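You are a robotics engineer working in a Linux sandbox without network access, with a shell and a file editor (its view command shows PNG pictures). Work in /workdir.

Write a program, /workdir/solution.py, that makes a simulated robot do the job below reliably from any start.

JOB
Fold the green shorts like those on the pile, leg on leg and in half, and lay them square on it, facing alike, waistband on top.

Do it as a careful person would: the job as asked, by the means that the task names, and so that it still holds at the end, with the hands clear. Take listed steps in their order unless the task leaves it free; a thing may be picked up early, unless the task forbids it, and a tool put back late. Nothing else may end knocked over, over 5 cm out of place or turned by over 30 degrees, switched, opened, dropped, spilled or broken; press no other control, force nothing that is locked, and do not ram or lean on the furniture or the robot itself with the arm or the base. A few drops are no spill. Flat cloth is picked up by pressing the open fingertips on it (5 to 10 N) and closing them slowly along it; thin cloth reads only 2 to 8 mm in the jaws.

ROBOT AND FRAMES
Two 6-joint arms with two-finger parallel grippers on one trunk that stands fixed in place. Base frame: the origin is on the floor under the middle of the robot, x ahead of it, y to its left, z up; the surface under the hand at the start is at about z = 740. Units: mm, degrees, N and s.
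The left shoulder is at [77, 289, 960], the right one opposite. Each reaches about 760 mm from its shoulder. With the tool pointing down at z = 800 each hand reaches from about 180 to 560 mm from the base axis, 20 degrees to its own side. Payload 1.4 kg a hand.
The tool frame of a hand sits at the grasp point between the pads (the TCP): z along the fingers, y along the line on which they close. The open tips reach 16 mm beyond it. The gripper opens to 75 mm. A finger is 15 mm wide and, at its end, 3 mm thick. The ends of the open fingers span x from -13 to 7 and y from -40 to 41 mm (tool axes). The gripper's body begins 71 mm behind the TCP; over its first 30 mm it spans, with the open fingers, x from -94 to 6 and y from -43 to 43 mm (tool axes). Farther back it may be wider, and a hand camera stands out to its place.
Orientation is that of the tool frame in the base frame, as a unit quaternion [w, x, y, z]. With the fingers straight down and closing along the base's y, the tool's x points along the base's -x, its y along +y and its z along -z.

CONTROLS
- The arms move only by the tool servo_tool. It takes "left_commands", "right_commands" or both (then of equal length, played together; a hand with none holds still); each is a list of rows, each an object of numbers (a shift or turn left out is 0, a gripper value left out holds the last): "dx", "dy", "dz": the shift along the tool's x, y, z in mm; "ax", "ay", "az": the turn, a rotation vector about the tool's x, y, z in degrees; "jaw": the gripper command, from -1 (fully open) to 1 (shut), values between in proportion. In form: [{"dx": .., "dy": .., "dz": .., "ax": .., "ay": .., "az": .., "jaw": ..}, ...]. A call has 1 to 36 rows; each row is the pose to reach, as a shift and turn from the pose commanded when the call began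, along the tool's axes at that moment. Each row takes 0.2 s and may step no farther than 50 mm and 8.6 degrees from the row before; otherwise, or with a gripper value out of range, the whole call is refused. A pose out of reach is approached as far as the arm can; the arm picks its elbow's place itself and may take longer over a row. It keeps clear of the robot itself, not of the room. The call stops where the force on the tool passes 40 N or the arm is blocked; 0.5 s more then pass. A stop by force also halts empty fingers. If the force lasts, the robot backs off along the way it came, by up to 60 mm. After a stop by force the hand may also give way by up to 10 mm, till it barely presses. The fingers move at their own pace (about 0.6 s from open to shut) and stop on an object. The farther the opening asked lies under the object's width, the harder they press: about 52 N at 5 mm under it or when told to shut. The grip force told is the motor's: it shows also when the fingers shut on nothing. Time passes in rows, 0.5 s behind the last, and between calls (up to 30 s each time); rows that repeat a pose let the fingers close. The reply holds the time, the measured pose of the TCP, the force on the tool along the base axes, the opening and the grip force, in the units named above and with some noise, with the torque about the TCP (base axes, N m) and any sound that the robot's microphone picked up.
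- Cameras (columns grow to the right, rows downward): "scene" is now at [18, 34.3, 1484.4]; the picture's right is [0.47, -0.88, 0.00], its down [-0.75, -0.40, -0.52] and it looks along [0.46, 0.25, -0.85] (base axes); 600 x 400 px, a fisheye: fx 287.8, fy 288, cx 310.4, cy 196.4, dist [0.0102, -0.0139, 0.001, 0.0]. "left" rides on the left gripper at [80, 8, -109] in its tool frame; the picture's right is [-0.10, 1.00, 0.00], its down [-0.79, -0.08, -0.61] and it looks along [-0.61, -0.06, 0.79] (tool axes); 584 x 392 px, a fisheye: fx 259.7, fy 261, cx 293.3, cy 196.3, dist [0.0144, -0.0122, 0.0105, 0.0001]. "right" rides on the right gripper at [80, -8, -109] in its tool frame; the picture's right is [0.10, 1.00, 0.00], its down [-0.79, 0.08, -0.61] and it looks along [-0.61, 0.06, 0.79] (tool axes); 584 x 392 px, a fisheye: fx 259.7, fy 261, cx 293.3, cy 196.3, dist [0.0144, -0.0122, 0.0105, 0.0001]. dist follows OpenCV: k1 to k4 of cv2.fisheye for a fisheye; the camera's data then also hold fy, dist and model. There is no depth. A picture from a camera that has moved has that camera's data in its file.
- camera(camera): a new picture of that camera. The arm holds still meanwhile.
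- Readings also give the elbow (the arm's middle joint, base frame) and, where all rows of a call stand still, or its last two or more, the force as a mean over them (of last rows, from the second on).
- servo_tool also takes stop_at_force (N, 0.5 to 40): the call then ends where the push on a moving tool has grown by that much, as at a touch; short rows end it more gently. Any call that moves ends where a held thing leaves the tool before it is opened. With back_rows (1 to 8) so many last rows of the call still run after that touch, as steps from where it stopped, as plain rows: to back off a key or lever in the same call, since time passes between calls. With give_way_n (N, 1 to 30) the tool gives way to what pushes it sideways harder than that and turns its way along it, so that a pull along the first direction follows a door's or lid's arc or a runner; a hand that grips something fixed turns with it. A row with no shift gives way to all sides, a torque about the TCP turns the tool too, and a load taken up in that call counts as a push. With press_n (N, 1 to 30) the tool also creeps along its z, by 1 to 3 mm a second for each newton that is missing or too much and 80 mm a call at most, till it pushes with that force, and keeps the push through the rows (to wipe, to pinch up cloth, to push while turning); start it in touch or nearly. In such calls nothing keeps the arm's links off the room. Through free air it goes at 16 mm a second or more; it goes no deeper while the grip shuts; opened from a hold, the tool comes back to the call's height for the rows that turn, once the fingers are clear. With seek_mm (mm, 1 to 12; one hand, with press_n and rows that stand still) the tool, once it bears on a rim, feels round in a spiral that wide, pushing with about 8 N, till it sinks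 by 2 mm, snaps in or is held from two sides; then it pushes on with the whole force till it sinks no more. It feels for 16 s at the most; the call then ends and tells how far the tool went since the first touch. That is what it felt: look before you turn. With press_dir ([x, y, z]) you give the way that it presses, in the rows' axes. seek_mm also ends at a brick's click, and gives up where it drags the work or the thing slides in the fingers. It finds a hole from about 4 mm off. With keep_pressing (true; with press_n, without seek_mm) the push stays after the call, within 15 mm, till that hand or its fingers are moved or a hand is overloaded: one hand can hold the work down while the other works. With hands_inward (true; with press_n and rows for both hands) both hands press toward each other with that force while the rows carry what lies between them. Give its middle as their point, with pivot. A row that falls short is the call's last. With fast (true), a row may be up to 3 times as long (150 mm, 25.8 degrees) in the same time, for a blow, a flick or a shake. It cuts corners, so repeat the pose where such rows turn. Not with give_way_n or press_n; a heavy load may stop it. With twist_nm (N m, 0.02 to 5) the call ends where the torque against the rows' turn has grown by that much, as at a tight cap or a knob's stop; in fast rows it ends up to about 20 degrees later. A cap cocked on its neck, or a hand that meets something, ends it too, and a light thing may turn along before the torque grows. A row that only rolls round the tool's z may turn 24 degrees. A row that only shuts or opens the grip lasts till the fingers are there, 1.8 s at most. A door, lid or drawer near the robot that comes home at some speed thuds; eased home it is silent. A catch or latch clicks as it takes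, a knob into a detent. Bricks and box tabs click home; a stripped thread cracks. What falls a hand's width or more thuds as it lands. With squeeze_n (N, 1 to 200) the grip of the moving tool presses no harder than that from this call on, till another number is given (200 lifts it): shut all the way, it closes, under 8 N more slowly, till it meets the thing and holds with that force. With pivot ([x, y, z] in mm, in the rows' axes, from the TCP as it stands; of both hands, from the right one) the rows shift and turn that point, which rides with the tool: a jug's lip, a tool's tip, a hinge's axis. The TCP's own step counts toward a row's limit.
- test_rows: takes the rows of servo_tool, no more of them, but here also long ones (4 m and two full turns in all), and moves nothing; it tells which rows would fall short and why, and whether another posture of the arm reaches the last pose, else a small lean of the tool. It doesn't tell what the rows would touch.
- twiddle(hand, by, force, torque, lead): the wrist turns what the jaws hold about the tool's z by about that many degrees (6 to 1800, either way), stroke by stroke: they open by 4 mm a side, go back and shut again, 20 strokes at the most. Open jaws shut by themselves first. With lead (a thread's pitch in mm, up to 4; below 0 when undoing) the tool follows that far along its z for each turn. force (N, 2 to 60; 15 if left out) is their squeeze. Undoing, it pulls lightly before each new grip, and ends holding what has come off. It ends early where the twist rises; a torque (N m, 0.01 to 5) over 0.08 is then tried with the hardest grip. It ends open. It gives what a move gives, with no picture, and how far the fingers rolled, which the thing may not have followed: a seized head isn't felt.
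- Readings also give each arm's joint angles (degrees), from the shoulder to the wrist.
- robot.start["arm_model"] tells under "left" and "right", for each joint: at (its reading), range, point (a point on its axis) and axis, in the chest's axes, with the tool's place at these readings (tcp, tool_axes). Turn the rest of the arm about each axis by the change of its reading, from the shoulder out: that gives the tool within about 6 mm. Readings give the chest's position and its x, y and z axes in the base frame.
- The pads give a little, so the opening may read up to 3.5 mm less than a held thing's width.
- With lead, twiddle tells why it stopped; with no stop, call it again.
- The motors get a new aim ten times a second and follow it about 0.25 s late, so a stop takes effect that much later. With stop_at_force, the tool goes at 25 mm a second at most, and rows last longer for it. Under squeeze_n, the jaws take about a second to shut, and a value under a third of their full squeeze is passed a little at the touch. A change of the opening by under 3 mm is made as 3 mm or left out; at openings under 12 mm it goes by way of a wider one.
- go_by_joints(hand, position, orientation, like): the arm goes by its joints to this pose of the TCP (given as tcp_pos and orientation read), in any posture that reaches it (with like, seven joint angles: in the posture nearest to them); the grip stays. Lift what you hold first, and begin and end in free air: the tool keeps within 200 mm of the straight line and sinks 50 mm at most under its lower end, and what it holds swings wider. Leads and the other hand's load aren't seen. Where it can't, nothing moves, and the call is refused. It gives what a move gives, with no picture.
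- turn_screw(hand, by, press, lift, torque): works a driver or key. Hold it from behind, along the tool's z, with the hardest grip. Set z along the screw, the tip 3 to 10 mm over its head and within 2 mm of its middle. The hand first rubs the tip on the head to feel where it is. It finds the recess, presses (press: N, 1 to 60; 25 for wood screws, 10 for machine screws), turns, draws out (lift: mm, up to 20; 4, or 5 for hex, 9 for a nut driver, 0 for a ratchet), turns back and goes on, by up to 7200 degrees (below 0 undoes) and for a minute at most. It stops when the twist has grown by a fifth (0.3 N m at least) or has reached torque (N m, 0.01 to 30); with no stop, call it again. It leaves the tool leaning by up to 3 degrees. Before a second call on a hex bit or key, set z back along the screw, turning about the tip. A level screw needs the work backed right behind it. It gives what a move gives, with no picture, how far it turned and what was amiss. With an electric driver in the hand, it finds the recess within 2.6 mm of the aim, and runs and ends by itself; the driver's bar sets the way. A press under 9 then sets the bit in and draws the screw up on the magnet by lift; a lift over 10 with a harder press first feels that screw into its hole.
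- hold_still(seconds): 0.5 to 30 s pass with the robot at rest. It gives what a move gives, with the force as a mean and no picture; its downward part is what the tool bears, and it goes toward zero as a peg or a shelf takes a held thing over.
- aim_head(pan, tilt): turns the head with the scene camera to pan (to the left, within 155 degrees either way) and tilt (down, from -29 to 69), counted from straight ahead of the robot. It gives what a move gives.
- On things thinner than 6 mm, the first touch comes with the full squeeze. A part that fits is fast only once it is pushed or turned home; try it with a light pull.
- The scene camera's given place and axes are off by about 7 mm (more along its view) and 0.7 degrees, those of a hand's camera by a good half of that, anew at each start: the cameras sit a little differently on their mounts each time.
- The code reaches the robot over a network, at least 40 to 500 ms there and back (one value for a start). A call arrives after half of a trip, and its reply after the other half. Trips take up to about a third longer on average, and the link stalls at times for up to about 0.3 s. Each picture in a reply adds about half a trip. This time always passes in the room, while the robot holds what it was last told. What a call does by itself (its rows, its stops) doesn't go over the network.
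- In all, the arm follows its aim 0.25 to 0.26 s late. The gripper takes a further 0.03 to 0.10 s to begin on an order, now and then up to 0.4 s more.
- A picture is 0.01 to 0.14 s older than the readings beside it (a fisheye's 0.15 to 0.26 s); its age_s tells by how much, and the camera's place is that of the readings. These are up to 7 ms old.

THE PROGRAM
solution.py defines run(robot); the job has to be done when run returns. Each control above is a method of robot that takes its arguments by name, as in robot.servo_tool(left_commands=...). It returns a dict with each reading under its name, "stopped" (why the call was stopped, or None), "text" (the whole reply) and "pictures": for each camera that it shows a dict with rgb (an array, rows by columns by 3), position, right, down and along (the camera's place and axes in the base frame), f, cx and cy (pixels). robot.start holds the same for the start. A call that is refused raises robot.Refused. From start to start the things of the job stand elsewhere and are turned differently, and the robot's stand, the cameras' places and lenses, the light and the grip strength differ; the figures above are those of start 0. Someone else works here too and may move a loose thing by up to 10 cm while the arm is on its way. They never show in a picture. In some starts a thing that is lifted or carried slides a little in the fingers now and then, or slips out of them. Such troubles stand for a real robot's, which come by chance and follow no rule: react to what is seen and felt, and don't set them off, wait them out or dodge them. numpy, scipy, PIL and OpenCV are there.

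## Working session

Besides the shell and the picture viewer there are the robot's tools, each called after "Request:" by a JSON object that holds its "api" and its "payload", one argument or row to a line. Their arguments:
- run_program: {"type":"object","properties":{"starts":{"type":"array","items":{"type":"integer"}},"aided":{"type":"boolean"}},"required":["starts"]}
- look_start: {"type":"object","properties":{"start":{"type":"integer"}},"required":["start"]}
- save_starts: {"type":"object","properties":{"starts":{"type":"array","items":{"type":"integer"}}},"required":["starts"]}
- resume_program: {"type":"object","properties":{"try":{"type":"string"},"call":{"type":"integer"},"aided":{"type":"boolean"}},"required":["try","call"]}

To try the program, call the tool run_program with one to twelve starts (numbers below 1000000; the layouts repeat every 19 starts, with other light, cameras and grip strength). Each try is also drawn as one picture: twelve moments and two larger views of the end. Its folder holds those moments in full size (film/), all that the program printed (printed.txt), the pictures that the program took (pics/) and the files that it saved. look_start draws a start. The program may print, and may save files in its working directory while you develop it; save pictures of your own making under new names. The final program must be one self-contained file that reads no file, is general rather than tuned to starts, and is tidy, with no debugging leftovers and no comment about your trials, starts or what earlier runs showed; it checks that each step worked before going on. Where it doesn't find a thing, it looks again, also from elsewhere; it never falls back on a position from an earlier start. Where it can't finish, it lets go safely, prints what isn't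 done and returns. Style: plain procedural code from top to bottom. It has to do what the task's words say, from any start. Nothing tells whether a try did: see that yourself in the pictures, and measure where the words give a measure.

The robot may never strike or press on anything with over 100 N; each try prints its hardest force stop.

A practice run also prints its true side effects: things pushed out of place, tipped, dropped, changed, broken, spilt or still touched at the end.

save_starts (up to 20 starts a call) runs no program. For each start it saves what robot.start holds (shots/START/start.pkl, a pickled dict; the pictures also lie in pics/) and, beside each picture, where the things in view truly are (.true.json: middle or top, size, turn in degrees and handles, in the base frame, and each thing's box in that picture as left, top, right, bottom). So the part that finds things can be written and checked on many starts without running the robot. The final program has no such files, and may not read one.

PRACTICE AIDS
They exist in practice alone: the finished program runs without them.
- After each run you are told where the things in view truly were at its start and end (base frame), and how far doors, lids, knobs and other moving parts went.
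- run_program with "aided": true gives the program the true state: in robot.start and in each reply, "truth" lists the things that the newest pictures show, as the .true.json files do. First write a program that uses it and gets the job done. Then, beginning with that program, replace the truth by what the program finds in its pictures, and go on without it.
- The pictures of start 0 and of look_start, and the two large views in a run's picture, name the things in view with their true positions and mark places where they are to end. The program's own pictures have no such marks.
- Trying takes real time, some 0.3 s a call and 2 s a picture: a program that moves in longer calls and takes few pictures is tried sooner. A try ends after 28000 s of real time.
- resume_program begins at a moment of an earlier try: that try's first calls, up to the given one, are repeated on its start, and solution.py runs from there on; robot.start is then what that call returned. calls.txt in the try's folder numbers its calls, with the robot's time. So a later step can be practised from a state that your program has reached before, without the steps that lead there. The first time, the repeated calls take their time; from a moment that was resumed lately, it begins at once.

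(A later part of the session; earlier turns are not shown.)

View /workdir/dev/a.png

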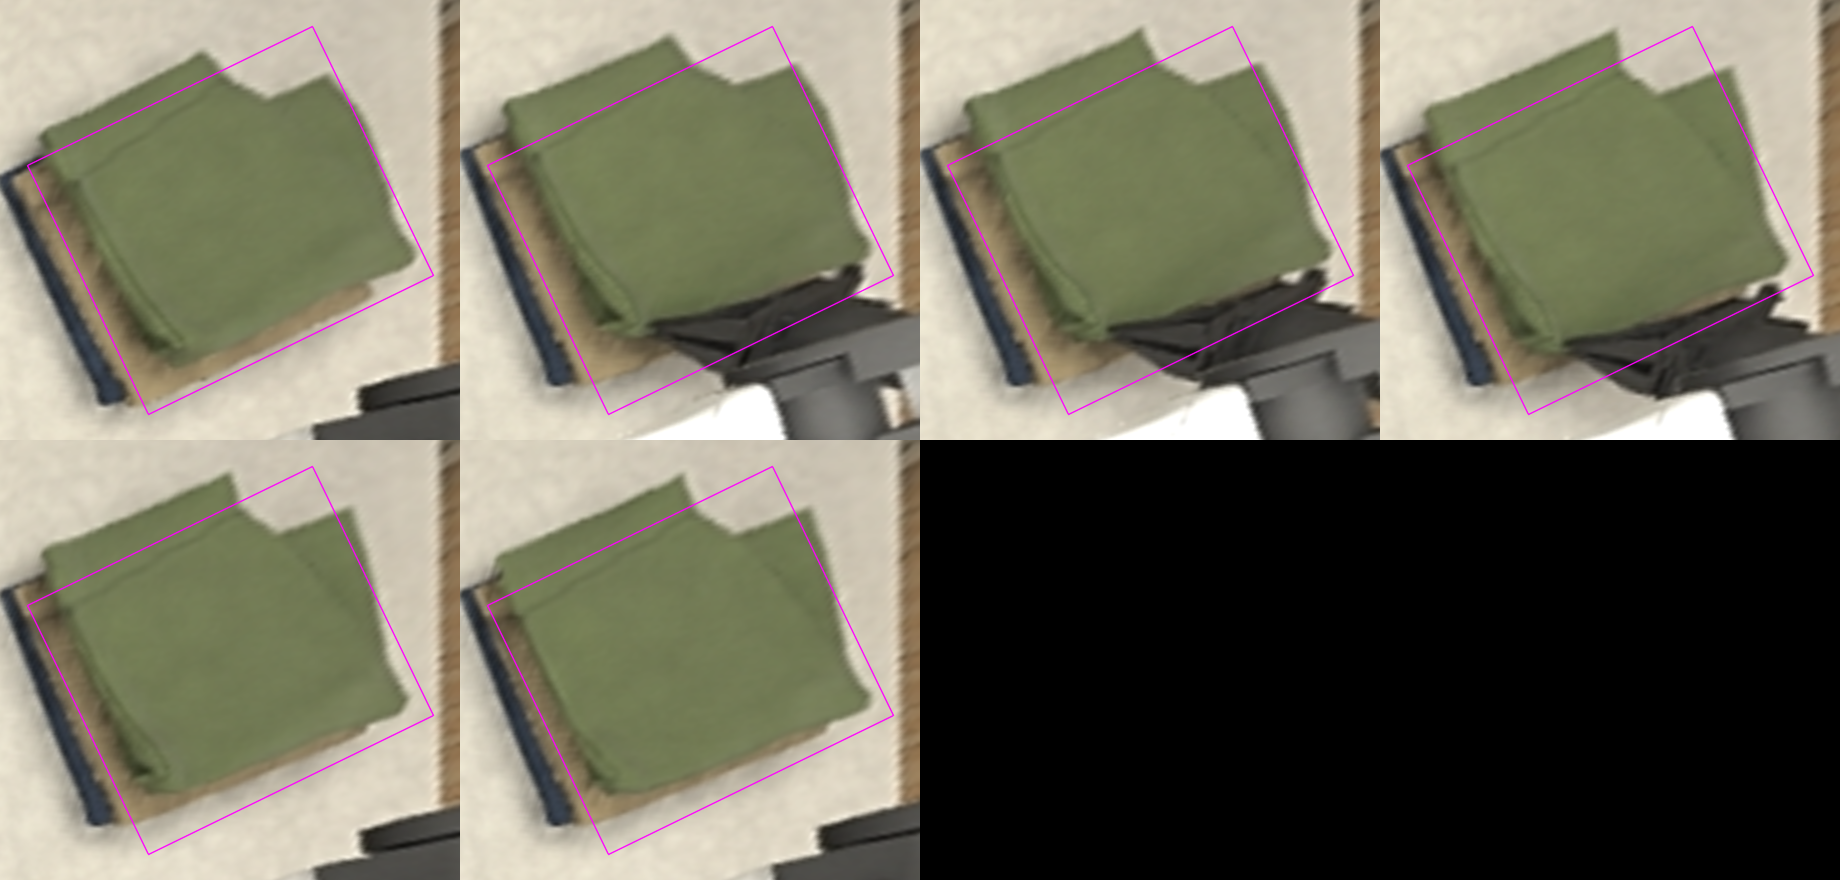

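View /workdir/dev/b.png

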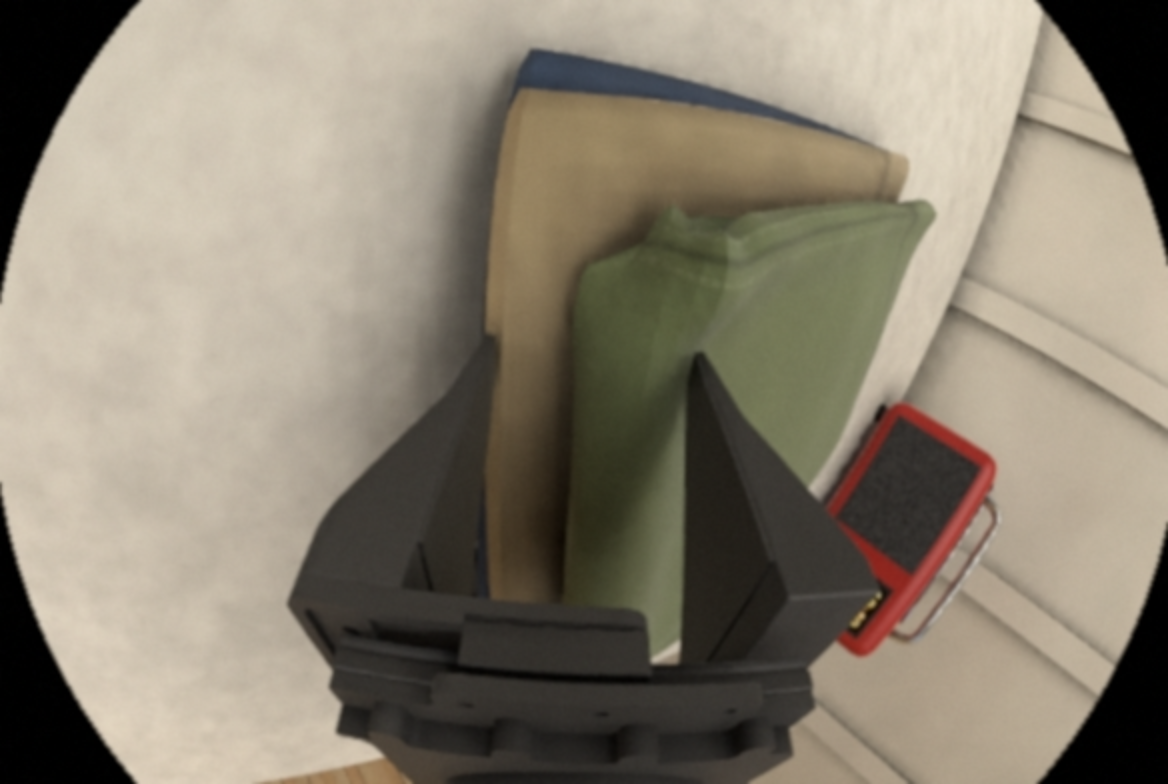

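```bash
cd /workdir; ls; ls src dev; wc -l src/*; cat src/a_head.py; cat dev/build.py
```

```text
dev
pics
runs
shots
solution.py
src
start0
dev:
a.png
b.png
b1.py
b2.py
b3.py
b4.py
b5.py
b6.py
b7.py
b8.py
b9.py
build.py
c.png
c1.py
c2.py
cal.pkl
cal.py
col.py
d1.py
d2.py
d3.py
d4.py
d5.py
d6.py
d7.py
d8.py
d9.py
dry.py
e1.py
e10.py
e11.py
e12.py
e13.py
e14.py
e15.py
e16.py
e17.py
e18.py
e19.py
e2.py
e20.py
e21.py
e22.py
e23.py
e24.py
e3.py
e30.py
e31.py
e4.py
e5.py
e6.py
e7.py
e8.py
e9.py
f1.pkl
f1.py
f2.py
f3.py
f4.py
f5.py
fa.py
fin.py
g.py
g1.pkl
g1.py
g2.py
g3.py
g4.py
h1.py
hp.py
hv.py
hw.py
hz.py
k1.py
kin.py
last.py
ld.py
lib0.py
lib1.py
m_right.png
m_scene.png
mk.py
mk12.sh
montage.py
ov.py
p1.py
p2.py
p3.py
p4.py
pair.py
plot.py
pre.py
raw.py
sc.py
show.py
sk.py
slack.py
stg.py
t.py
t2.py
t3.py
tail.py
tf.py
top.py
tow.pkl
tow2.pkl
tr.py
tw.py
tw2.py
v1.py
v2.py
variants.py
x1.py
x10.py
x12.in
x12.py
x13.py
x14.py
x15.py
x16.py
x2.py
x3.py
x4.py
x5.py
x6.py
x7.py
x8.py
x9.py
y1.py
y2.py
y3.py
y4.py
z0.py
z1.py
z2.py

src:
a_head.py
b_see.py
c_move.py
d_steps.py
   66 src/a_head.py
  247 src/b_see.py
  243 src/c_move.py
  419 src/d_steps.py
  975 total
"""Folds the green shorts leg on leg and in half, and lays them square on the pile.

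Lengths are in mm and angles in degrees, in the base frame. A garment's own frame has
"along" toward its waistband and "across" to the left of that.
"""
import contextlib
import re

import cv2
import numpy as np
from scipy.ndimage import gaussian_filter1d, map_coordinates
from scipy.optimize import least_squares
from scipy.spatial import cKDTree
from scipy.spatial.transform import Rotation
from scipy.stats import theilslopes

HANDS = ("left", "right")
UP = np.array([0., 0., 1.])
DOWN = np.diag([-1., 1., -1.])
TABLE = 740.
PIECE = 16.                                     # thickness of a folded garment
BULGE = 7.                                      # how much wider than the pile's top a garment on it looks, at each edge
TIP = 16.                                       # from the grasp point to the fingertips
PLATE = {"front": 154., "back": -70., "side": 401., "top": 900.}   # the robot's own base plate
FOOT = {"left": np.array([60., 300., 960.]), "right": np.array([60., -300., 960.])}
JOINT_RANGE = np.array([[-140, 165], [-80, 112], [36, 168], [-82, 82], [20, 160], [-112, 112]], float)
JOINT_STIFFNESS = np.array([80, 80, 80, 10, 10, 10]) * 1000.       # N mm per radian
HEM_GRIP, WAIST_GRIP = 52., 55.                 # how far inside the hem and the waist the centre line is pinched
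TOP_LEG_LEAD = 4.                               # the upper leg lands farther out; the pinch is set toward it by this much
CRIMP = 200.                                    # how far below the waist the centre seam is crimped
HEM_X, TUG = 255., 35.                          # the held hems are drawn back to this x, and by this much at least
LEFT_REACH = 618.                               # how far from its foot the left hand can press
FOLD_ROLL, FOLD_SHRINK = 11., 41.               # the second fold gains this much length as it rolls out, and loses this much width
FOLD_INSET = {"left": 24., "right": 49.}        # how far inside the edges it is pinched
TOW_DIAGONAL, TOW_ARM = -128., 235.             # a towed bundle trails its corner at this angle and distance
TOW_STRETCH = np.array([-18., -10.])            # how far the grip moves from the opposite corner as it is lowered
TOW_SETTLE = np.array([22., -25.])              # how its length and width on the pile differ from those seen on the table
TOW_BLIND, TOW_MARGIN = 125., 10.               # over its last stretch the bundle hangs across the pile's edge; it is stopped this short
TOW_SKEW = 2.3                                  # the waistband and crease are turned this much against the bundle as a whole

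state = {}


class Failed(Exception):
    """A step that could not be done."""


def unit(heading):
    return np.array([np.cos(np.radians(heading)), np.sin(np.radians(heading)), 0.])


def heading_of(v):
    return np.degrees(np.arctan2(v[1], v[0]))


def place(frame, along, across, z=TABLE):
    """The point with these coordinates in a frame (origin, heading), at height z."""
    origin, heading = frame
    return np.append((origin + along * unit(heading) + across * unit(heading + 90))[:2], z)


def own(frame, points):
    """The coordinates (along, across) of points in a frame (origin, heading)."""
    origin, heading = frame
    return (points - origin) @ unit(heading), (points - origin) @ unit(heading + 90)

# build.py [final | RUN CALL EXP] : builds solution.py
import sys,glob,pickle,re
src=''.join(open(f).read() for f in sorted(glob.glob('src/*.py')))
if sys.argv[1:2]!=['final']:
    stages=[n for n in ('get_ready','crimp_seam','take_hems','fold_leg_on_leg','lay_leg_on_leg','flatten_crease','flatten_bundle','fold_in_half','lay_on_pile','check_result','nudge') if f'def {n}(' in src]
    traced=[n for n in ('head_error','hand_error','open_shorts','slit_near','hem_edges','centre_seam','seam_offset','leg_on_leg_in','pile_in','tip_error','bundle_in','tow_plan','fold_line','pile_shift','misfit_on') if f'def {n}(' in src]
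    src+=f'\nSTAGES={stages}\nTRACED={traced}\nRESUME=None\n'
    if len(sys.argv)==2:
        src+=open(f'dev/{sys.argv[1]}.py').read()
    if len(sys.argv)>3:
        m=pickle.load(open(f'runs/{sys.argv[1]}/marks.pkl','rb'))[int(sys.argv[2])]
        print('resume before',m[0])
        src+=f'RESUME=({sys.argv[2]},{m[1]!r})\n'+open(f'dev/{sys.argv[3]}.py').read()
    src=src.replace('#VARIANTS#',open('dev/variants.py').read())
    src+=open('dev/tail.py').read()
open('solution.py','w').write(src)
compile(src,'solution.py','exec')
```

```bash
cd /workdir; cat src/d_steps.py
```

```text
# ---------------------------------------------------------------- the job

def find(measure, name):
    """Measures something in the head camera's picture; where that fails, looks again with the head turned."""
    found = measure(look("scene"))
    if found is None:
        for pan, tilt in ((-20, 60), (20, 60), (0, 66)):
            state["reading"] = state["robot"].aim_head(pan=pan, tilt=tilt)
            found = measure(look("scene"))
            if found is not None:
                break
        state["reading"] = state["robot"].aim_head(pan=0, tilt=58)
    if found is None:
        raise Failed(f"{name} could not be made out")
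    return found


def pile_in(pic):
    points = pile_outline(pic)
    if len(points) < 100:
        return None
    frame, length, width = box_of(points, 0, 45)
    if not (200 < length < 350 and 230 < width < 400):
        return None
    return {"frame": frame, "length": length, "width": width, "outline": np.stack(own(frame, points), 1)}


def followed(pile, pic):
    """Sets the pile's frame anew where the part of it that is in view shows that it has been moved."""
    points = pile_outline(pic)[::3]
    along, across = own(pile["frame"], points)
    if ((abs(along) > pile["length"] / 2 + 12) | (abs(across) > pile["width"] / 2 + 15)).sum() > 6:
        edge, (origin, heading) = cKDTree(pile["outline"]), pile["frame"]

        def misfit(v):
            return np.minimum(edge.query(np.stack(own((origin + [v[0], v[1], 0], heading + v[2]), points), 1))[0], 15)

        shifts = np.arange(-110., 111, 10)
        best = min(([x, y, turn] for x in shifts for y in shifts for turn in range(-20, 21, 5)), key=lambda v: misfit(v).sum())
        best = least_squares(misfit, best, loss="cauchy", f_scale=3, x_scale=[3, 3, 1]).x
        if misfit(best).mean() < 0.8 * misfit(np.zeros(3)).mean():
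            pile["frame"] = origin + [best[0], best[1], 0], heading + best[2]
    return pile


def leg_on_leg_in(pic):
    points = on_plane(pic, green_rim(pic), TABLE + 13)
    if len(points) < 100:
        return None
    frame = corner_of(points[points[:, 0] > points[:, 0].max() - 300], 8, 25)
    along, across = own(frame, points)
    return {"frame": frame, "outline": points, "length": -np.percentile(along, 5), "width": -np.percentile(across[along < -380], 1)}


def get_ready():
    state["reading"] = state["robot"].aim_head(pan=0, tilt=58)
    park(*HANDS)
    state["mount"]["scene"] = head_error(look("scene"))


def bring_within_reach():
    """Draws the open shorts sideways by a hip till the left arm will reach their waist. Returns them as they lie then."""
    for _ in range(4):
        shorts = find(open_shorts, "the open shorts")
        heading = shorts["frame"][1]
        waist = place((shorts["waist"], heading), min(HEM_X - shorts["hem"][0], -TUG), 0)
        y = waist[1]
        if np.linalg.norm((waist - FOOT["left"])[:2]) < LEFT_REACH + 10 and max(y, shorts["hem"][1]) < 190:
            return shorts
        hand, side = ("left", 1) if y < 85 else ("right", -1)
        hip = place(shorts["frame"], -0.52 * shorts["length"], side * 0.36 * shorts["width"], TABLE + 2)
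        draw(hand, hip, np.clip(side * (85 - y), 45, 170) * unit(heading + side * 90), 0, 0)
        park(hand)
    raise Failed("the shorts could not be brought within reach")


def crimp_seam(shorts):
    """Pinches a ridge into the centre seam above the crotch, for the fold to follow. Returns whether it did."""
    heading = shorts["frame"][1]

    def seam():
        return seam_offset(look("left"), (place((read("left")[0], heading), 0, 0, TABLE + 4), heading), (-55, -14), 50)

    pose = reach("left", place(shorts["frame"], -CRIMP, 0, TABLE + 2), heading, free=(12, 50, 0))
    swing({"left": raised(pose, 70)}, jaw=75)
    calibrate("left")
    offset = seam()
    if offset is None or abs(offset) > 28:
        return False
    pose = pose[0] + (offset - 4) * unit(heading + 90), pose[1]
    if not pinch({"left": pose}, 40, lambda hand: (seam() or 0) * unit(heading + 90), 3):
        return False
    set_jaws(["left"], 20)
    move({"left": [raised(state["aim"]["left"], 80)]})
    park("left")
    return True


def both_legs_follow(tip, heading):
    """Lifts the pinched hems and tugs them back; a leg that isn't held stays behind."""
    before = hem_edges(look("right"), (read("right")[0], heading))
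    move({"right": [reach("right", place((tip, heading), along, 0, TABLE + 45), heading, -5, side)
                    for along, side in ((0, 10), (-TUG, 38))]}, step=25)
    return holds("right") and not (hem_edges(look("right"), (read("right")[0], heading)) - before > 0.65 * TUG).any()


def take_hems(shorts):
    """Draws the legs together with the right hand's fingertips and pinches up both at their inner edges. Returns whether it did."""
    heading = shorts["frame"][1]

    def pose_at(point, along=0, across=0):
        return reach("right", place((point, heading), along, across, TABLE + 2), heading, free=(12, 50, 0))

    pose = pose_at(shorts["hem"])
    swing({"right": raised(pose, 70)}, jaw=75)
    calibrate("right")
    slit = slit_near(look("right"), (shorts["hem"] + 6 * UP, heading))
    if slit is None or np.hypot(*slit[:2]) > 32 or abs(slit[2] - shorts["gap"]) > 15:
        return False
    for _ in range(9):
        pose = press({"right": pose}, 75)["right"]
        slit = slit_near(look("right"), (read("right")[0], heading))
        if slit is None:
            break
        along, across, gap = slit
        if gap < 8 and abs(across) < 3 and abs(along) < 12:
            shut({"right": pose})
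            if state["reading"]["right_width"] > 3:
                if both_legs_follow(pose[0], heading):
                    return True
                pose = pose_at(pose[0], -TUG)
            reopen({"right": pose}, 75)
        elif gap >= 8 and abs(across) + gap / 2 < 34 and abs(along) < 20:
            set_jaws(["right"], 75 - min(gap - 3, 56))
        lift_off({"right": pose})
        tip, turn = pose_at(pose[0], along if abs(along) > 6 else 0, across)
        pose = tip, pose[1] if tip[0] > 285 else turn
    lift_off({"right": pose})
    return False


def take_waist(spot, heading):
    """Pinches up the centre seam with the left hand, where it meets the waistband."""
    spot = spot - max(np.linalg.norm((spot - FOOT["left"])[:2]) - LEFT_REACH, 0) * unit(heading) + 2 * UP
    swing({"left": raised(reach("left", spot, heading, free=(12, 50, 0)), 60)}, jaw=75)
    calibrate("left")
    below = place((read("left")[0], heading), 0, 0, TABLE + 6)
    seam = centre_seam(look("left"), (below, heading))
    if seam is not None:
        spot = place((spot, heading), 0, seam + own((spot, heading), below)[1] - TOP_LEG_LEAD, spot[2])
    pose = reach("left", spot, heading, free=(12, 50, 0))
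    if not pinch({"left": pose}, 44, lambda hand: -own((spot, heading), read(hand)[0])[1] * unit(heading + 90), 4):
        raise Failed("the waist could not be pinched up")


def check_grips(hands, what):
    if not all(map(holds, hands)):
        raise Failed(f"the shorts slipped from the fingers {what}")


def persist(step, failure):
    """Tries a step on the open shorts, each time after a new look with the hands clear. Returns the shorts as last seen."""
    for _ in range(3):
        shorts = bring_within_reach()
        if step(shorts):
            return shorts
        park(*HANDS)
    raise Failed(failure)


def fold_leg_on_leg():
    """Takes the shorts by their centre line, at the hems and the waist, and lays them leg on leg."""
    persist(crimp_seam, "the centre seam could not be crimped")
    shorts = persist(take_hems, "the hems could not be pinched up")
    heading, tip = shorts["frame"][1], state["aim"]["right"][0]
    if tip[0] > HEM_X:
        move({"right": [reach("right", place((tip, heading), HEM_X - tip[0], 0, tip[2]), heading, -5, 38)]}, step=25)
    take_waist(place((shorts["waist"], heading), own((shorts["hem"], heading), read("right")[0])[0], 0), heading)
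    lay_leg_on_leg()


def lay_leg_on_leg():
    """Lifts the held shorts till their halves hang together, and lays them down to the left, trailing all the way."""
    waist, hem = (read(hand)[0] * [1, 1, 0] for hand in HANDS)
    span = np.linalg.norm(waist - hem)

    def carry(stations, step):
        """Each station: the waist's grip, the centre line's heading and slack, the hem's height, and how both hands tip sideways."""
        ways = {"left": [], "right": []}
        for tip, line, slack, height, left_side, right_side in stations:
            ways["left"].append(reach("left", tip, min(line, 12), 30, left_side))
            ways["right"].append(reach("right", place((np.array(tip), line), slack - span, 0, height), min(line, 12), -8, right_side))
        move(ways, step)

    line, top = heading_of(waist - hem), np.array([604., -10., 0.])
    carry([(waist + 800 * UP - 6 * unit(line), line, 16, 830, -12, 38),
           (0.7 * waist + 0.3 * top + 900 * UP, 0.7 * line + 6, 16, 930, -30, 35),
           (top + 985 * UP, 18, 16, 1035, -35, 25)], 35)
    check_grips(HANDS, "as they were lifted")
    carry([((604, -8, 958), 18, 16, 992, -35, 15), ((610, 80, 922), 16, 15, 942, -35, 15), ((616, 153, 884), 14, 14, 900, -35, 15),
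           ((620, 203, 849), 12.5, 12, 865, -35, 15), ((623, 275, 790), 11, 9, 805, -35, 15), ((624, 305, 765), 10, 6, 765, -30, 15)], 25)
    set_jaws(HANDS, 36)
    waist, hem = (state["aim"][hand][0] + 33 * unit(100) for hand in HANDS)
    move({"left": [reach("left", waist, 9, 30, -25), reach("left", waist + 85 * UP, 9, 30, -10)],
          "right": [reach("right", hem, 9, -8, 15), reach("right", hem + 85 * UP + 10 * unit(-80), 9, -8, 20)]}, step=25)
    park(*HANDS)


def flatten_crease():
    """Draws the slack out of the crease on either side of the crotch, and pats the crease flat."""
    frame = find(leg_on_leg_in, "the shorts, folded leg on leg")["frame"]
    for along, across in ((-330, -22), (-230, -5)):
        draw("left", place(frame, along, across, TABLE + 3), 30 * unit(frame[1] + 90), frame[1] - 90, 30)
    park("left")
    frame = find(leg_on_leg_in, "the shorts, folded leg on leg")["frame"]
    spots = [(along, -10) for along in np.linspace(-20, -275, 6)] + [(-370, -40), (-425, -52)]
    pat("left", [place(frame, *spot, TABLE + 2) for spot in spots], frame[1])
    park("left")


def fold_line(folded, pile):
    """The frame at the middle of the fold that gives the pile's size; a slant of the fold swings the hems outward."""
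    frame = waist_corner(folded["outline"], folded["frame"]) or folded["frame"]
    along, across = own(frame, folded["outline"])
    width = -np.percentile(across[along < -380], 1)
    slant = np.clip((pile["width"] + FOLD_SHRINK - width) / 330, 0.03, 0.165)
    return place(frame, FOLD_ROLL - pile["length"], -130), frame[1] - np.degrees(slant)


def fold_in_half(pile):
    """Lifts the shorts along the fold line and lays them down toward the robot, waistband on top.

    The right hand keeps its hold on the fold.
    """
    folded = find(leg_on_leg_in, "the shorts, folded leg on leg")
    if not (430 < folded["length"] < 520 and 265 < folded["width"] < 350):
        raise Failed("the shorts do not lie leg on leg")
    frame = fold_line(folded, pile)
    heading, (along, across) = frame[1], own(frame, folded["outline"])
    right_edge, left_edge = np.percentile(across[abs(along) < 25], [20, 80])
    spots = {"left": place(frame, 0, left_edge - FOLD_INSET["left"], TABLE + 4),
             "right": place(frame, 0, right_edge + FOLD_INSET["right"], TABLE + 4)}
    poses = {hand: reach(hand, spots[hand], heading - 90, lean, free=(12, 50, 0)) for hand, lean in zip(HANDS, (18, -18))}
    for hand, pose in poses.items():
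        swing({hand: raised(pose, 110)})
        move({hand: [raised(pose, 80)]}, jaw=70)

    def miss(hand):
        along, across = own((read(hand)[0], heading), spots[hand])
        return along * unit(heading) + 0.6 * across * unit(heading + 90)

    if not pinch(poses, 70, miss, 4.5):
        raise Failed("the fold could not be pinched up")
    left, right = (read(hand)[0] * [1, 1, 0] for hand in HANDS)
    span = np.linalg.norm(left - right)

    def carry(stations, step):
        """Each station: the left grip, the garment's heading, the hands' tip sideways, their leans and their slack."""
        ways = {"left": [], "right": []}
        for tip, line, side, left_lean, right_lean, pull in stations:
            ways["left"].append(reach("left", tip, line - 90, left_lean, side))
            ways["right"].append(reach("right", np.array(tip) + (span + pull) * unit(line - 90), line - 90, right_lean, side))
        move(ways, step)

    line = heading_of(left - right) - 90
    carry([(left + 830 * UP, line, 0, 18, -15, 5), (left + [0, -8, 930], line + 1, 0, 16, -8, 10),
           (left + [30, -28, 1040], line + 4, 15, 14, 0, 15), ((570, 150, 1045), 18, 35, 12, 6, 22)], 35)
    check_grips(HANDS, "as they were lifted")
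    carry([((560, 147, 1005), 18, 35, 12, 6, 22), ((529, 105, 965), 18, 35, 12, 6, 22), ((464, 84, 920), 18, 35, 12, 6, 22),
           ((378, 72, 865), 18, 30, 12, 6, 22), ((313, 67, 815), 18, 20, 18, -3, 22), ((260, 60, 768), 18, 10, 18, -3, 22)], 25)
    let_go({"left": 22 * unit(198) + 8 * unit(108)})
    park("left")
    check_grips(["right"], "as they were laid down")


def bundle_in(pic, pile, guess):
    """The folded shorts: their frame at the corner between waistband and crease, and their outline."""
    points = draped_outline(pic, followed(pile, pic))
    frame = waist_corner(points, corner_of(points, guess, 20)) if len(points) > 80 else None
    return frame and {"frame": frame, "outline": points}


def fold_at(bundle, level):
    """How far along its frame the bundle's folded edge lies, at this level across it."""
    along, across = own(bundle["frame"], bundle["outline"])
    return along[abs(across - level) < 25].min(initial=0)


def trailed(heading, shift):
    """The bundle's heading after its grip has been pulled a short way."""
    return heading + np.degrees(shift @ unit(heading + TOW_DIAGONAL + 90) / TOW_ARM)


def tow_path(tip, heading, steering, distance):
    """Where the grip and the heading go when the bundle trails a grip that is pulled off its diagonal by these angles."""
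    path = []
    for angle in steering:
        for _ in range(3):
            shift = distance / len(steering) / 3 * unit(heading + TOW_DIAGONAL + angle)
            tip, heading = tip + shift, trailed(heading, shift)
        path.append((tip, heading))
    return path


def tow_plan(heading, grip, pile):
    """The path, and its length, on which the grip lays the bundle square on the pile, steering least at the end.

    grip is the fingertips' place from the bundle's middle, in the bundle's axes.
    """
    tip, goal_heading = read("right")[0] * [1, 1, 0], pile["frame"][1] + TOW_SKEW
    goal = place((pile["frame"][0], goal_heading), *grip, 0)
    count = int(np.clip(np.linalg.norm(goal - tip) / 30, 1, 14))
    farthest = max(570, np.linalg.norm((goal - FOOT["right"])[:2]))

    def misfit(v):
        path = tow_path(tip, heading, v[:-1], v[-1])
        beyond = [max(0, np.linalg.norm((p - FOOT["right"])[:2]) - farthest) for p, _ in path]
        middle = place(path[-1], *-grip) - pile["frame"][0]
        weights = 0.03 + 0.6 * np.exp(-v[-1] * np.linspace(1, 0, count) / 100) * min(1, v[-1] / 400)
        return [*middle[:2], 2.5 * (path[-1][1] - goal_heading), *v[:-1] * weights, *np.diff(v[:-1]) * 0.04, *beyond, 0.01 * v[-1]]

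    v = least_squares(misfit, [*np.zeros(count), np.linalg.norm(goal - tip) + 1], x_scale=[10] * count + [50],
                      bounds=([-60] * count + [0], [60] * count + [2000])).x
    return tow_path(tip, heading, v[:-1], v[-1]), v[-1]


def tow(path, distance):
    """Pulls the grip along the first quarter of a path, lower toward its end. Returns the heading and the length left."""
    lag = np.clip(state["aim"]["right"][0] - read("right")[0], -20, 20)
    way = []
    for i, (point, heading) in enumerate(path[:int(np.ceil(len(path) / 4))]):
        left_to_go = distance * (1 - (i + 1) / len(path))
        high = np.clip((left_to_go - 20) / 110, 0, 1)
        way.append(reach("right", point + (TABLE + 2 * PIECE + 25 + 35 * high) * UP + lag, heading - 90, 0, 14 + 11 * high))
    move({"right": way})
    check_grips(["right"], "on their way to the pile")
    return trailed(heading, read("right")[0] - point), left_to_go


def lay_on_pile(pile):
    """Draws the folded shorts by their corner onto the pile, steering by the head camera."""
    bundle = find(lambda pic: bundle_in(pic, pile, 18), "the folded shorts")
    size = np.array([-np.median([fold_at(bundle, at) for at in range(-30, -200, -20)]), -np.percentile(own(bundle["frame"], bundle["outline"])[1], 1)])
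    like = np.array([pile["length"], pile["width"]])
    if (abs(size - like) > 60).any():
        raise Failed("the shorts do not lie folded in half")
    to_corner = np.clip(size + TOW_SETTLE, like - 30, like + 30) / 2

    def seen(guess):
        frame = find(lambda pic: bundle_in(pic, pile, guess), "the folded shorts")["frame"]
        return frame[1], own(frame, read("right")[0]) + to_corner

    heading, left_to_go = bundle["frame"][1], np.inf
    for _ in range(20):
        if left_to_go > TOW_BLIND:
            heading, grip = seen(heading)
            grip += TOW_STRETCH - TOW_MARGIN * unit(TOW_DIAGONAL)[:2]
        heading, left_to_go = tow(*tow_plan(heading, grip, pile))
        if left_to_go < 1:
            break
    for _ in range(2):
        heading, grip = seen(heading)
        path, distance = tow_plan(heading, grip, pile)
        if distance < 5:
            break
        heading, _ = tow(path, distance)
    let_go({"right": 22 * unit(heading + 180)})
    park("right")


def flatten_bundle(pile):
    """Pats the crease and the fold flat."""
    bundle = find(lambda pic: bundle_in(pic, pile, pile["frame"][1]), "the folded shorts")
    frame, height = bundle["frame"], TABLE + 2 * PIECE + 5
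    pat("right", [place(frame, at, -17, height) for at in np.linspace(-25, fold_at(bundle, -40) + 22, 5)], frame[1])
    pat("right", [place(frame, fold_at(bundle, at) + 14, at, height) for at in np.linspace(-70, -235, 4)], frame[1] - 90)
    park("right")


def check_result(pile):
    """Measures the folded shorts against the pile."""
    def outline(pic):
        points = on_plane(pic, green_rim(pic), TABLE + 2 * PIECE + 14)
        return own(followed(pile, pic)["frame"], points) if len(points) > 80 else None

    along, across = find(outline, "the folded shorts")
    beyond = np.array([np.percentile(sign * values, 98) - pile[size] / 2 - BULGE
                       for values, size in ((along, "length"), (across, "width")) for sign in (1, -1)])
    if max(*abs(beyond), *abs(beyond[::2] + beyond[1::2])) > 25:
        raise Failed(f"the shorts are not square on the pile: their edges lie {beyond.round()} mm beyond it (far, near, left, right)")


def set_down():
    """Lowers what the hands still hold, lets go and takes them clear."""
    hands = [hand for hand in HANDS if state["reading"][hand + "_width"] < 25]
    move({hand: [raised(state["aim"][hand], min(0, TABLE + 2 * PIECE + 25 - state["aim"][hand][0][2]))] for hand in hands if holds(hand)})
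    set_jaws(hands, 50)
    move({hand: [raised(state["aim"][hand], 70)] for hand in hands})
    park(*HANDS)


def run(robot):
    state.update(robot=robot, reading=robot.start, adrift=set(), mount={camera: np.zeros(6) for camera in (*HANDS, "scene")})
    state["aim"] = {hand: read(hand) for hand in HANDS}
    try:
        get_ready()
        fold_leg_on_leg()
        flatten_crease()
        pile = find(pile_in, "the pile")
        fold_in_half(pile)
        lay_on_pile(pile)
        flatten_bundle(pile)
        check_result(pile)
        print("Done: the shorts lie folded on the pile.")
    except (Failed, robot.Refused) as trouble:
        print("Not done:", trouble)
        with contextlib.suppress(Failed, robot.Refused):
            set_down()
```

```bash
cd /workdir; cat src/c_move.py
```

```text
# ---------------------------------------------------------------- arms

def tool(yaw, lean=0., side=0.):
    """Fingers down and closing across the heading yaw, tipped toward it by lean and to its left by side."""
    angles = np.stack(np.broadcast_arrays(yaw, -np.asarray(lean), side), -1)
    return Rotation.from_euler("ZYX", angles, degrees=True).as_matrix() @ DOWN


def arm(hand, tips, turns):
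    """For each pose of the fingertips: joint angles (nan out of reach), points on the joints' axes, and the axes."""
    x, z = turns[..., 0], turns[..., 2]
    wrist = tips - (166.3 + TIP) * z - 44 * x
    azimuth = np.arctan2(*(wrist - FOOT[hand]).T[1::-1])
    out = np.stack([np.cos(azimuth), np.sin(azimuth), 0 * azimuth], 1)
    hinge = np.cross(UP, out)
    pitch = np.arctan2((z * out).sum(1), -z[:, 2])
    link = np.sin(pitch)[:, None] * out - np.cos(pitch)[:, None] * UP
    shoulder, knuckle = FOOT[hand] + 20 * out, wrist - 74 * link
    far, high = ((knuckle - shoulder) * out).sum(1), (knuckle - shoulder)[:, 2]
    span, upper, fore = np.hypot(far, high), 264., 252.24
    with np.errstate(invalid="ignore"):
        q2 = np.pi / 2 - np.arctan2(high, far) - np.arccos((upper ** 2 + span ** 2 - fore ** 2) / (2 * upper * span))
        q3 = np.radians(193.76) - np.arccos((upper ** 2 + fore ** 2 - span ** 2) / (2 * upper * fore))
    elbow = shoulder + upper * (np.sin(q2)[:, None] * out + np.cos(q2)[:, None] * UP)
    swivel = np.cross(hinge, link)
    angles = [azimuth * (-1 if hand == "left" else 1), q2, q3, np.pi - pitch - q2 - q3,
              np.pi / 2 + np.arcsin(np.clip((z * hinge).sum(1), -1, 1)),
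              -np.arctan2((x * np.cross(z, swivel)).sum(1), (x * swivel).sum(1))]
    return (np.degrees(np.stack(angles, 1)), np.stack([FOOT[hand] + 0 * out, shoulder, elbow, knuckle, wrist, wrist], 1),
            np.stack([UP + 0 * out, hinge, hinge, hinge, swivel, z], 1))


def reach(hand, tip, yaw, lean=0., side=0., free=(25, 60, 30)):
    """The pose (fingertips, orientation) in reach and clear of the plate and table that is nearest to the one asked."""
    grid = np.stack(np.meshgrid(*[np.linspace(-f, f, 2 * int(f / 2.5) + 1) for f in free]), -1).reshape(-1, 3)
    turns = tool(*(grid + [yaw, lean, side]).T)
    tip = np.asarray(tip, float)
    angles = arm(hand, tip, turns)[0]
    fault = np.nan_to_num(np.maximum(JOINT_RANGE[:, 0] - angles, angles - JOINT_RANGE[:, 1]), nan=300).clip(0).sum(1)
    for part, room in (((80, 0, -125), 50), ((-44, 0, -116), 70), ((-44, 0, -186), 60)):
        x, y, z = (tip + turns @ np.array(part, float)).T
        outside = np.stack([x - PLATE["front"] + 4, abs(y) - PLATE["side"] - 14, abs(z - PLATE["top"] + 38) - 33], 1)
        fault += (room - np.linalg.norm(outside.clip(0), axis=1)).clip(0) + (TABLE + 38 - z).clip(0)
    return tip, turns[np.argmin(10 * fault + ((grid / np.maximum(free, 1)) ** 2).sum(1))]


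def reachable(hand, pose):
    """The pose, tipped where the arm could not take it."""
    angles = arm(hand, pose[0], pose[1][None])[0][0]
    if (abs(angles - JOINT_RANGE.mean(1)) < np.ptp(JOINT_RANGE, axis=1) / 2 + 5).all():
        return pose
    return reach(hand, pose[0], *Rotation.from_matrix(pose[1] @ DOWN).as_euler("ZYX", degrees=True) * [1, -1, 1])


def raised(pose, height):
    return pose[0] + height * UP, pose[1]


def pushing(hand, pose, force):
    """The command with which the soft arm pushes down with this force when it rests at the pose."""
    tip, turn = pose
    _, (points,), (axes,) = arm(hand, tip, turn[None])
    give = np.nan_to_num((axes * np.cross(tip - points, -force * UP)).sum(1)) / JOINT_STIFFNESS
    return tip + give @ np.nan_to_num(np.cross(axes, tip - points)), Rotation.from_rotvec(give @ axes).as_matrix() @ turn


def read(hand):
    """The measured pose of a hand's fingertips."""
    w, x, y, z = state["reading"][hand + "_orientation"]
    turn = Rotation.from_quat([x, y, z, w]).as_matrix()
    return np.array(state["reading"][hand + "_tcp_pos"]) + TIP * turn[:, 2], turn


def holds(hand):
    return 1.5 < state["reading"][hand + "_width"] < 25


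def send(rows, **options):
    """Plays each hand's rows. Returns whether they all ran; if not, the hands go on from where they stand."""
    reply = state["reading"] = state["robot"].servo_tool(**{hand + "_commands": rows[hand] for hand in rows}, **options)
    if reply["stopped"] or "out of reach" in reply["text"]:
        state["aim"].update({hand: read(hand) for hand in rows})
        state["adrift"] |= set() if reply["stopped"] else set(rows)
        return False
    return True


def move(ways, step=30., jaw=None, skips=8, **options):
    """Takes the hands together through their lists of poses, past a few out of reach. Returns whether they got to the end."""
    ways = {hand: [state["aim"][hand], *[reachable(hand, pose) for pose in way]] for hand, way in ways.items()}
    poses = {hand: [] for hand in ways}
    for legs in zip(*[zip(way, way[1:]) for way in ways.values()]):
        turns = [Rotation.from_matrix(a[1].T @ b[1]).as_rotvec() for a, b in legs]
        count = int(max(1, *[np.ceil(np.linalg.norm(b[0] - a[0]) / step) for a, b in legs],
                        *[np.ceil(np.degrees(np.linalg.norm(turn)) / 8) for turn in turns]))
        for hand, (a, b), turn in zip(ways, legs, turns):
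            poses[hand] += [(a[0] + f * (b[0] - a[0]), a[1] @ Rotation.from_rotvec(f * turn).as_matrix())
                            for f in np.arange(1, count + 1) / count]
    while any(poses.values()):
        commands = {}
        for hand in ways:
            tip0, turn0 = state["aim"][hand]
            rows = commands[hand] = []
            for tip, turn in poses[hand][:36]:
                shift = turn0.T @ (tip - TIP * turn[:, 2] - tip0 + TIP * turn0[:, 2])
                twist = Rotation.from_matrix(turn0.T @ turn).as_rotvec(degrees=True)
                rows.append(dict(zip(("dx", "dy", "dz", "ax", "ay", "az"), map(float, [*shift, *twist]))))
                if jaw is not None:
                    rows[-1]["jaw"] = float(1 - 2 * jaw / 75)
        if not send(commands, **options):
            row = re.search(r"row (\d+)[^\n]*(short by|left the tool)", state["reading"]["text"])
            rest = {hand: poses[hand][int(row[1]):] if row else [] for hand in ways}
            return skips > 0 and any(rest.values()) and move(rest, step, jaw, skips - 1, **options)
        for hand in ways:
            state["aim"][hand], poses[hand] = poses[hand][:36][-1], poses[hand][36:]
    return True


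def set_jaws(hands, opening):
    move({hand: [state["aim"][hand]] for hand in hands}, jaw=opening, squeeze_n=45)


def swing(poses, jaw=None):
    """Takes empty hands to these poses, each on an arc round its arm's foot."""
    ways = {}
    for hand, pose in poses.items():
        ends = []
        for tip, turn in (state["aim"][hand], pose):
            azimuth = heading_of(tip - FOOT[hand])
            ends.append((np.array([azimuth, np.linalg.norm((tip - FOOT[hand])[:2]), tip[2]]), tool(azimuth).T @ turn))
        (start, first), (end, last) = ends
        twist = Rotation.from_matrix(first.T @ last).as_rotvec()
        count = int(abs(end[0] - start[0]) / 12) + 1
        ways[hand] = [(place((FOOT[hand], azimuth), radius, 0, z), tool(azimuth) @ first @ Rotation.from_rotvec(f * twist).as_matrix())
                      for f in np.linspace(0, 1, count + 1)[1:] for azimuth, radius, z in [start + f * (end - start)]]
    count = max(map(len, ways.values()))
    if not move({hand: way + way[-1:] * (count - len(way)) for hand, way in ways.items()}, step=48, jaw=jaw):
        raise Failed("an arm was held up on its way")


def park(*hands):
    """Swings the hands, opened, out of the head camera's view. An arm that has fallen short is set there anew."""
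    low = [hand for hand in hands if state["aim"][hand][0][2] < TABLE + 45]
    move({hand: [raised(state["aim"][hand], 70)] for hand in low})
    poses = {hand: (np.array([90., s * 590, 1000.]), tool(s * 75.)) for hand, s in zip(HANDS, (1, -1)) if hand in hands}
    swing(poses, jaw=75)
    for hand in state["adrift"] & set(hands):
        tip, turn = poses[hand]
        state["reading"] = state["robot"].go_by_joints(
            hand=hand, position=(tip - TIP * turn[:, 2]).tolist(), orientation=np.roll(Rotation.from_matrix(turn).as_quat(), 1).tolist(),
            like=list(state["reading"][hand + "_joint angles"]))
        state["adrift"].remove(hand)


def look(camera):
    return remounted(state["robot"].camera(camera=camera)["pictures"][camera], state["mount"][camera])


def calibrate(hand):
    """Finds how the camera of an open hand sits, unless that is known."""
    if not state["mount"][hand].any():
        error = hand_error(look(hand), read(hand))
        state["mount"][hand] = np.zeros(6) if error is None else error


def press(poses, opening, force=9):
    """Presses open fingertips on the cloth and rolls each hand till both tips bear. Returns the levelled poses."""
    poses = dict(poses)
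    move({hand: [(tip + 30 * UP + 12 * unit(heading_of(tip - FOOT[hand]) + 90), turn), (tip + 25 * UP, turn)]
          for hand, (tip, turn) in poses.items()}, step=45, jaw=opening)
    stride, last = dict.fromkeys(poses, 3.), dict.fromkeys(poses, 0.)
    for _ in range(5):
        move({hand: [pushing(hand, pose, force)] for hand, pose in poses.items()}, step=15)
        level = True
        for hand, (tip, turn) in poses.items():
            moment = read(hand)[1][:, 0] @ state["reading"][hand + "_moment"]
            share = np.clip(moment / (max(state["reading"][hand + "_force"][2], 4) * opening / 2000), -1, 1)
            if abs(share) > 0.5 and stride[hand] > 1:
                stride[hand] /= 2 if share * last[hand] < 0 else 1
                poses[hand] = tip, turn @ Rotation.from_euler("x", share * stride[hand], degrees=True).as_matrix()
                level, last[hand] = False, share
        if level:
            break
    return poses


def lift_off(poses):
    move({hand: [pose, raised(pose, 35)] for hand, pose in poses.items()}, step=45)


def shut(poses):
    """Shuts pressed fingertips slowly and takes the pressure off the table."""
    rows = [{"jaw": float(1 - 2 * width / 75)} for width in np.arange(state["reading"][[*poses][0] + "_width"] - 5, 16, -5)]
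    if rows and not send(dict.fromkeys(poses, rows), squeeze_n=45):
        move({hand: [pushing(hand, pose, 9)] for hand, pose in poses.items()}, step=15)
    set_jaws(poses, 0)
    move({hand: [pose] for hand, pose in poses.items()}, jaw=0, squeeze_n=200)


def reopen(poses, opening):
    """Undoes a pinch: presses down again and opens the fingertips along the cloth."""
    move({hand: [pushing(hand, pose, 9)] for hand, pose in poses.items()}, step=15)
    set_jaws(poses, opening)


def pinch(poses, opening, miss_of, within):
    """Pinches up the cloth at the poses; miss_of(hand) tells by how much pressed fingertips miss their spot."""
    for attempt in range(6):
        poses = press(poses, opening)
        misses = {hand: miss_of(hand) for hand in poses}
        if attempt >= 3 or max(map(np.linalg.norm, misses.values())) < within:
            shut(poses)
            if all(map(holds, poses)):
                return True
            reopen(poses, opening)
        lift_off(poses)
        poses = {hand: (tip + misses[hand], turn) for hand, (tip, turn) in poses.items()}
    return False


def let_go(sweeps):
    """Opens the hands, which lie on a fold, and draws each out of it along its sweep and up."""
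    set_jaws(sweeps, 36)
    aims = {hand: state["aim"][hand] for hand in sweeps}
    move({hand: [(tip + sweeps[hand], turn), (tip + sweeps[hand] + 90 * UP, turn)] for hand, (tip, turn) in aims.items()})


def draw(hand, spot, shift, yaw, opening):
    """Presses the fingertips lightly on the cloth and draws it along the table."""
    start, end = (reach(hand, point, yaw, free=(40, 45, 0)) for point in (spot, spot + shift))
    swing({hand: raised(start, 60)}, jaw=opening)
    move({hand: [raised(start, 20), pushing(hand, start, 5), pushing(hand, end, 5)]}, step=18)
    lift_off({hand: (read(hand)[0], end[1])})


def pat(hand, spots, yaw):
    """Presses the folds flat at these spots with the fingertips a little apart; leaves out those beyond reach."""
    poses = [reach(hand, spot, yaw, free=(40, 50, 0)) for spot in spots if np.linalg.norm((spot - FOOT[hand])[:2]) < LEFT_REACH]
    if poses:
        swing({hand: raised(poses[0], 70)}, jaw=16)
        move({hand: [way for pose in poses
                     for way in (raised(pose, 45), raised(pose, 15), pose, *[pushing(hand, pose, 13)] * 2, raised(pose, 45))]})
```

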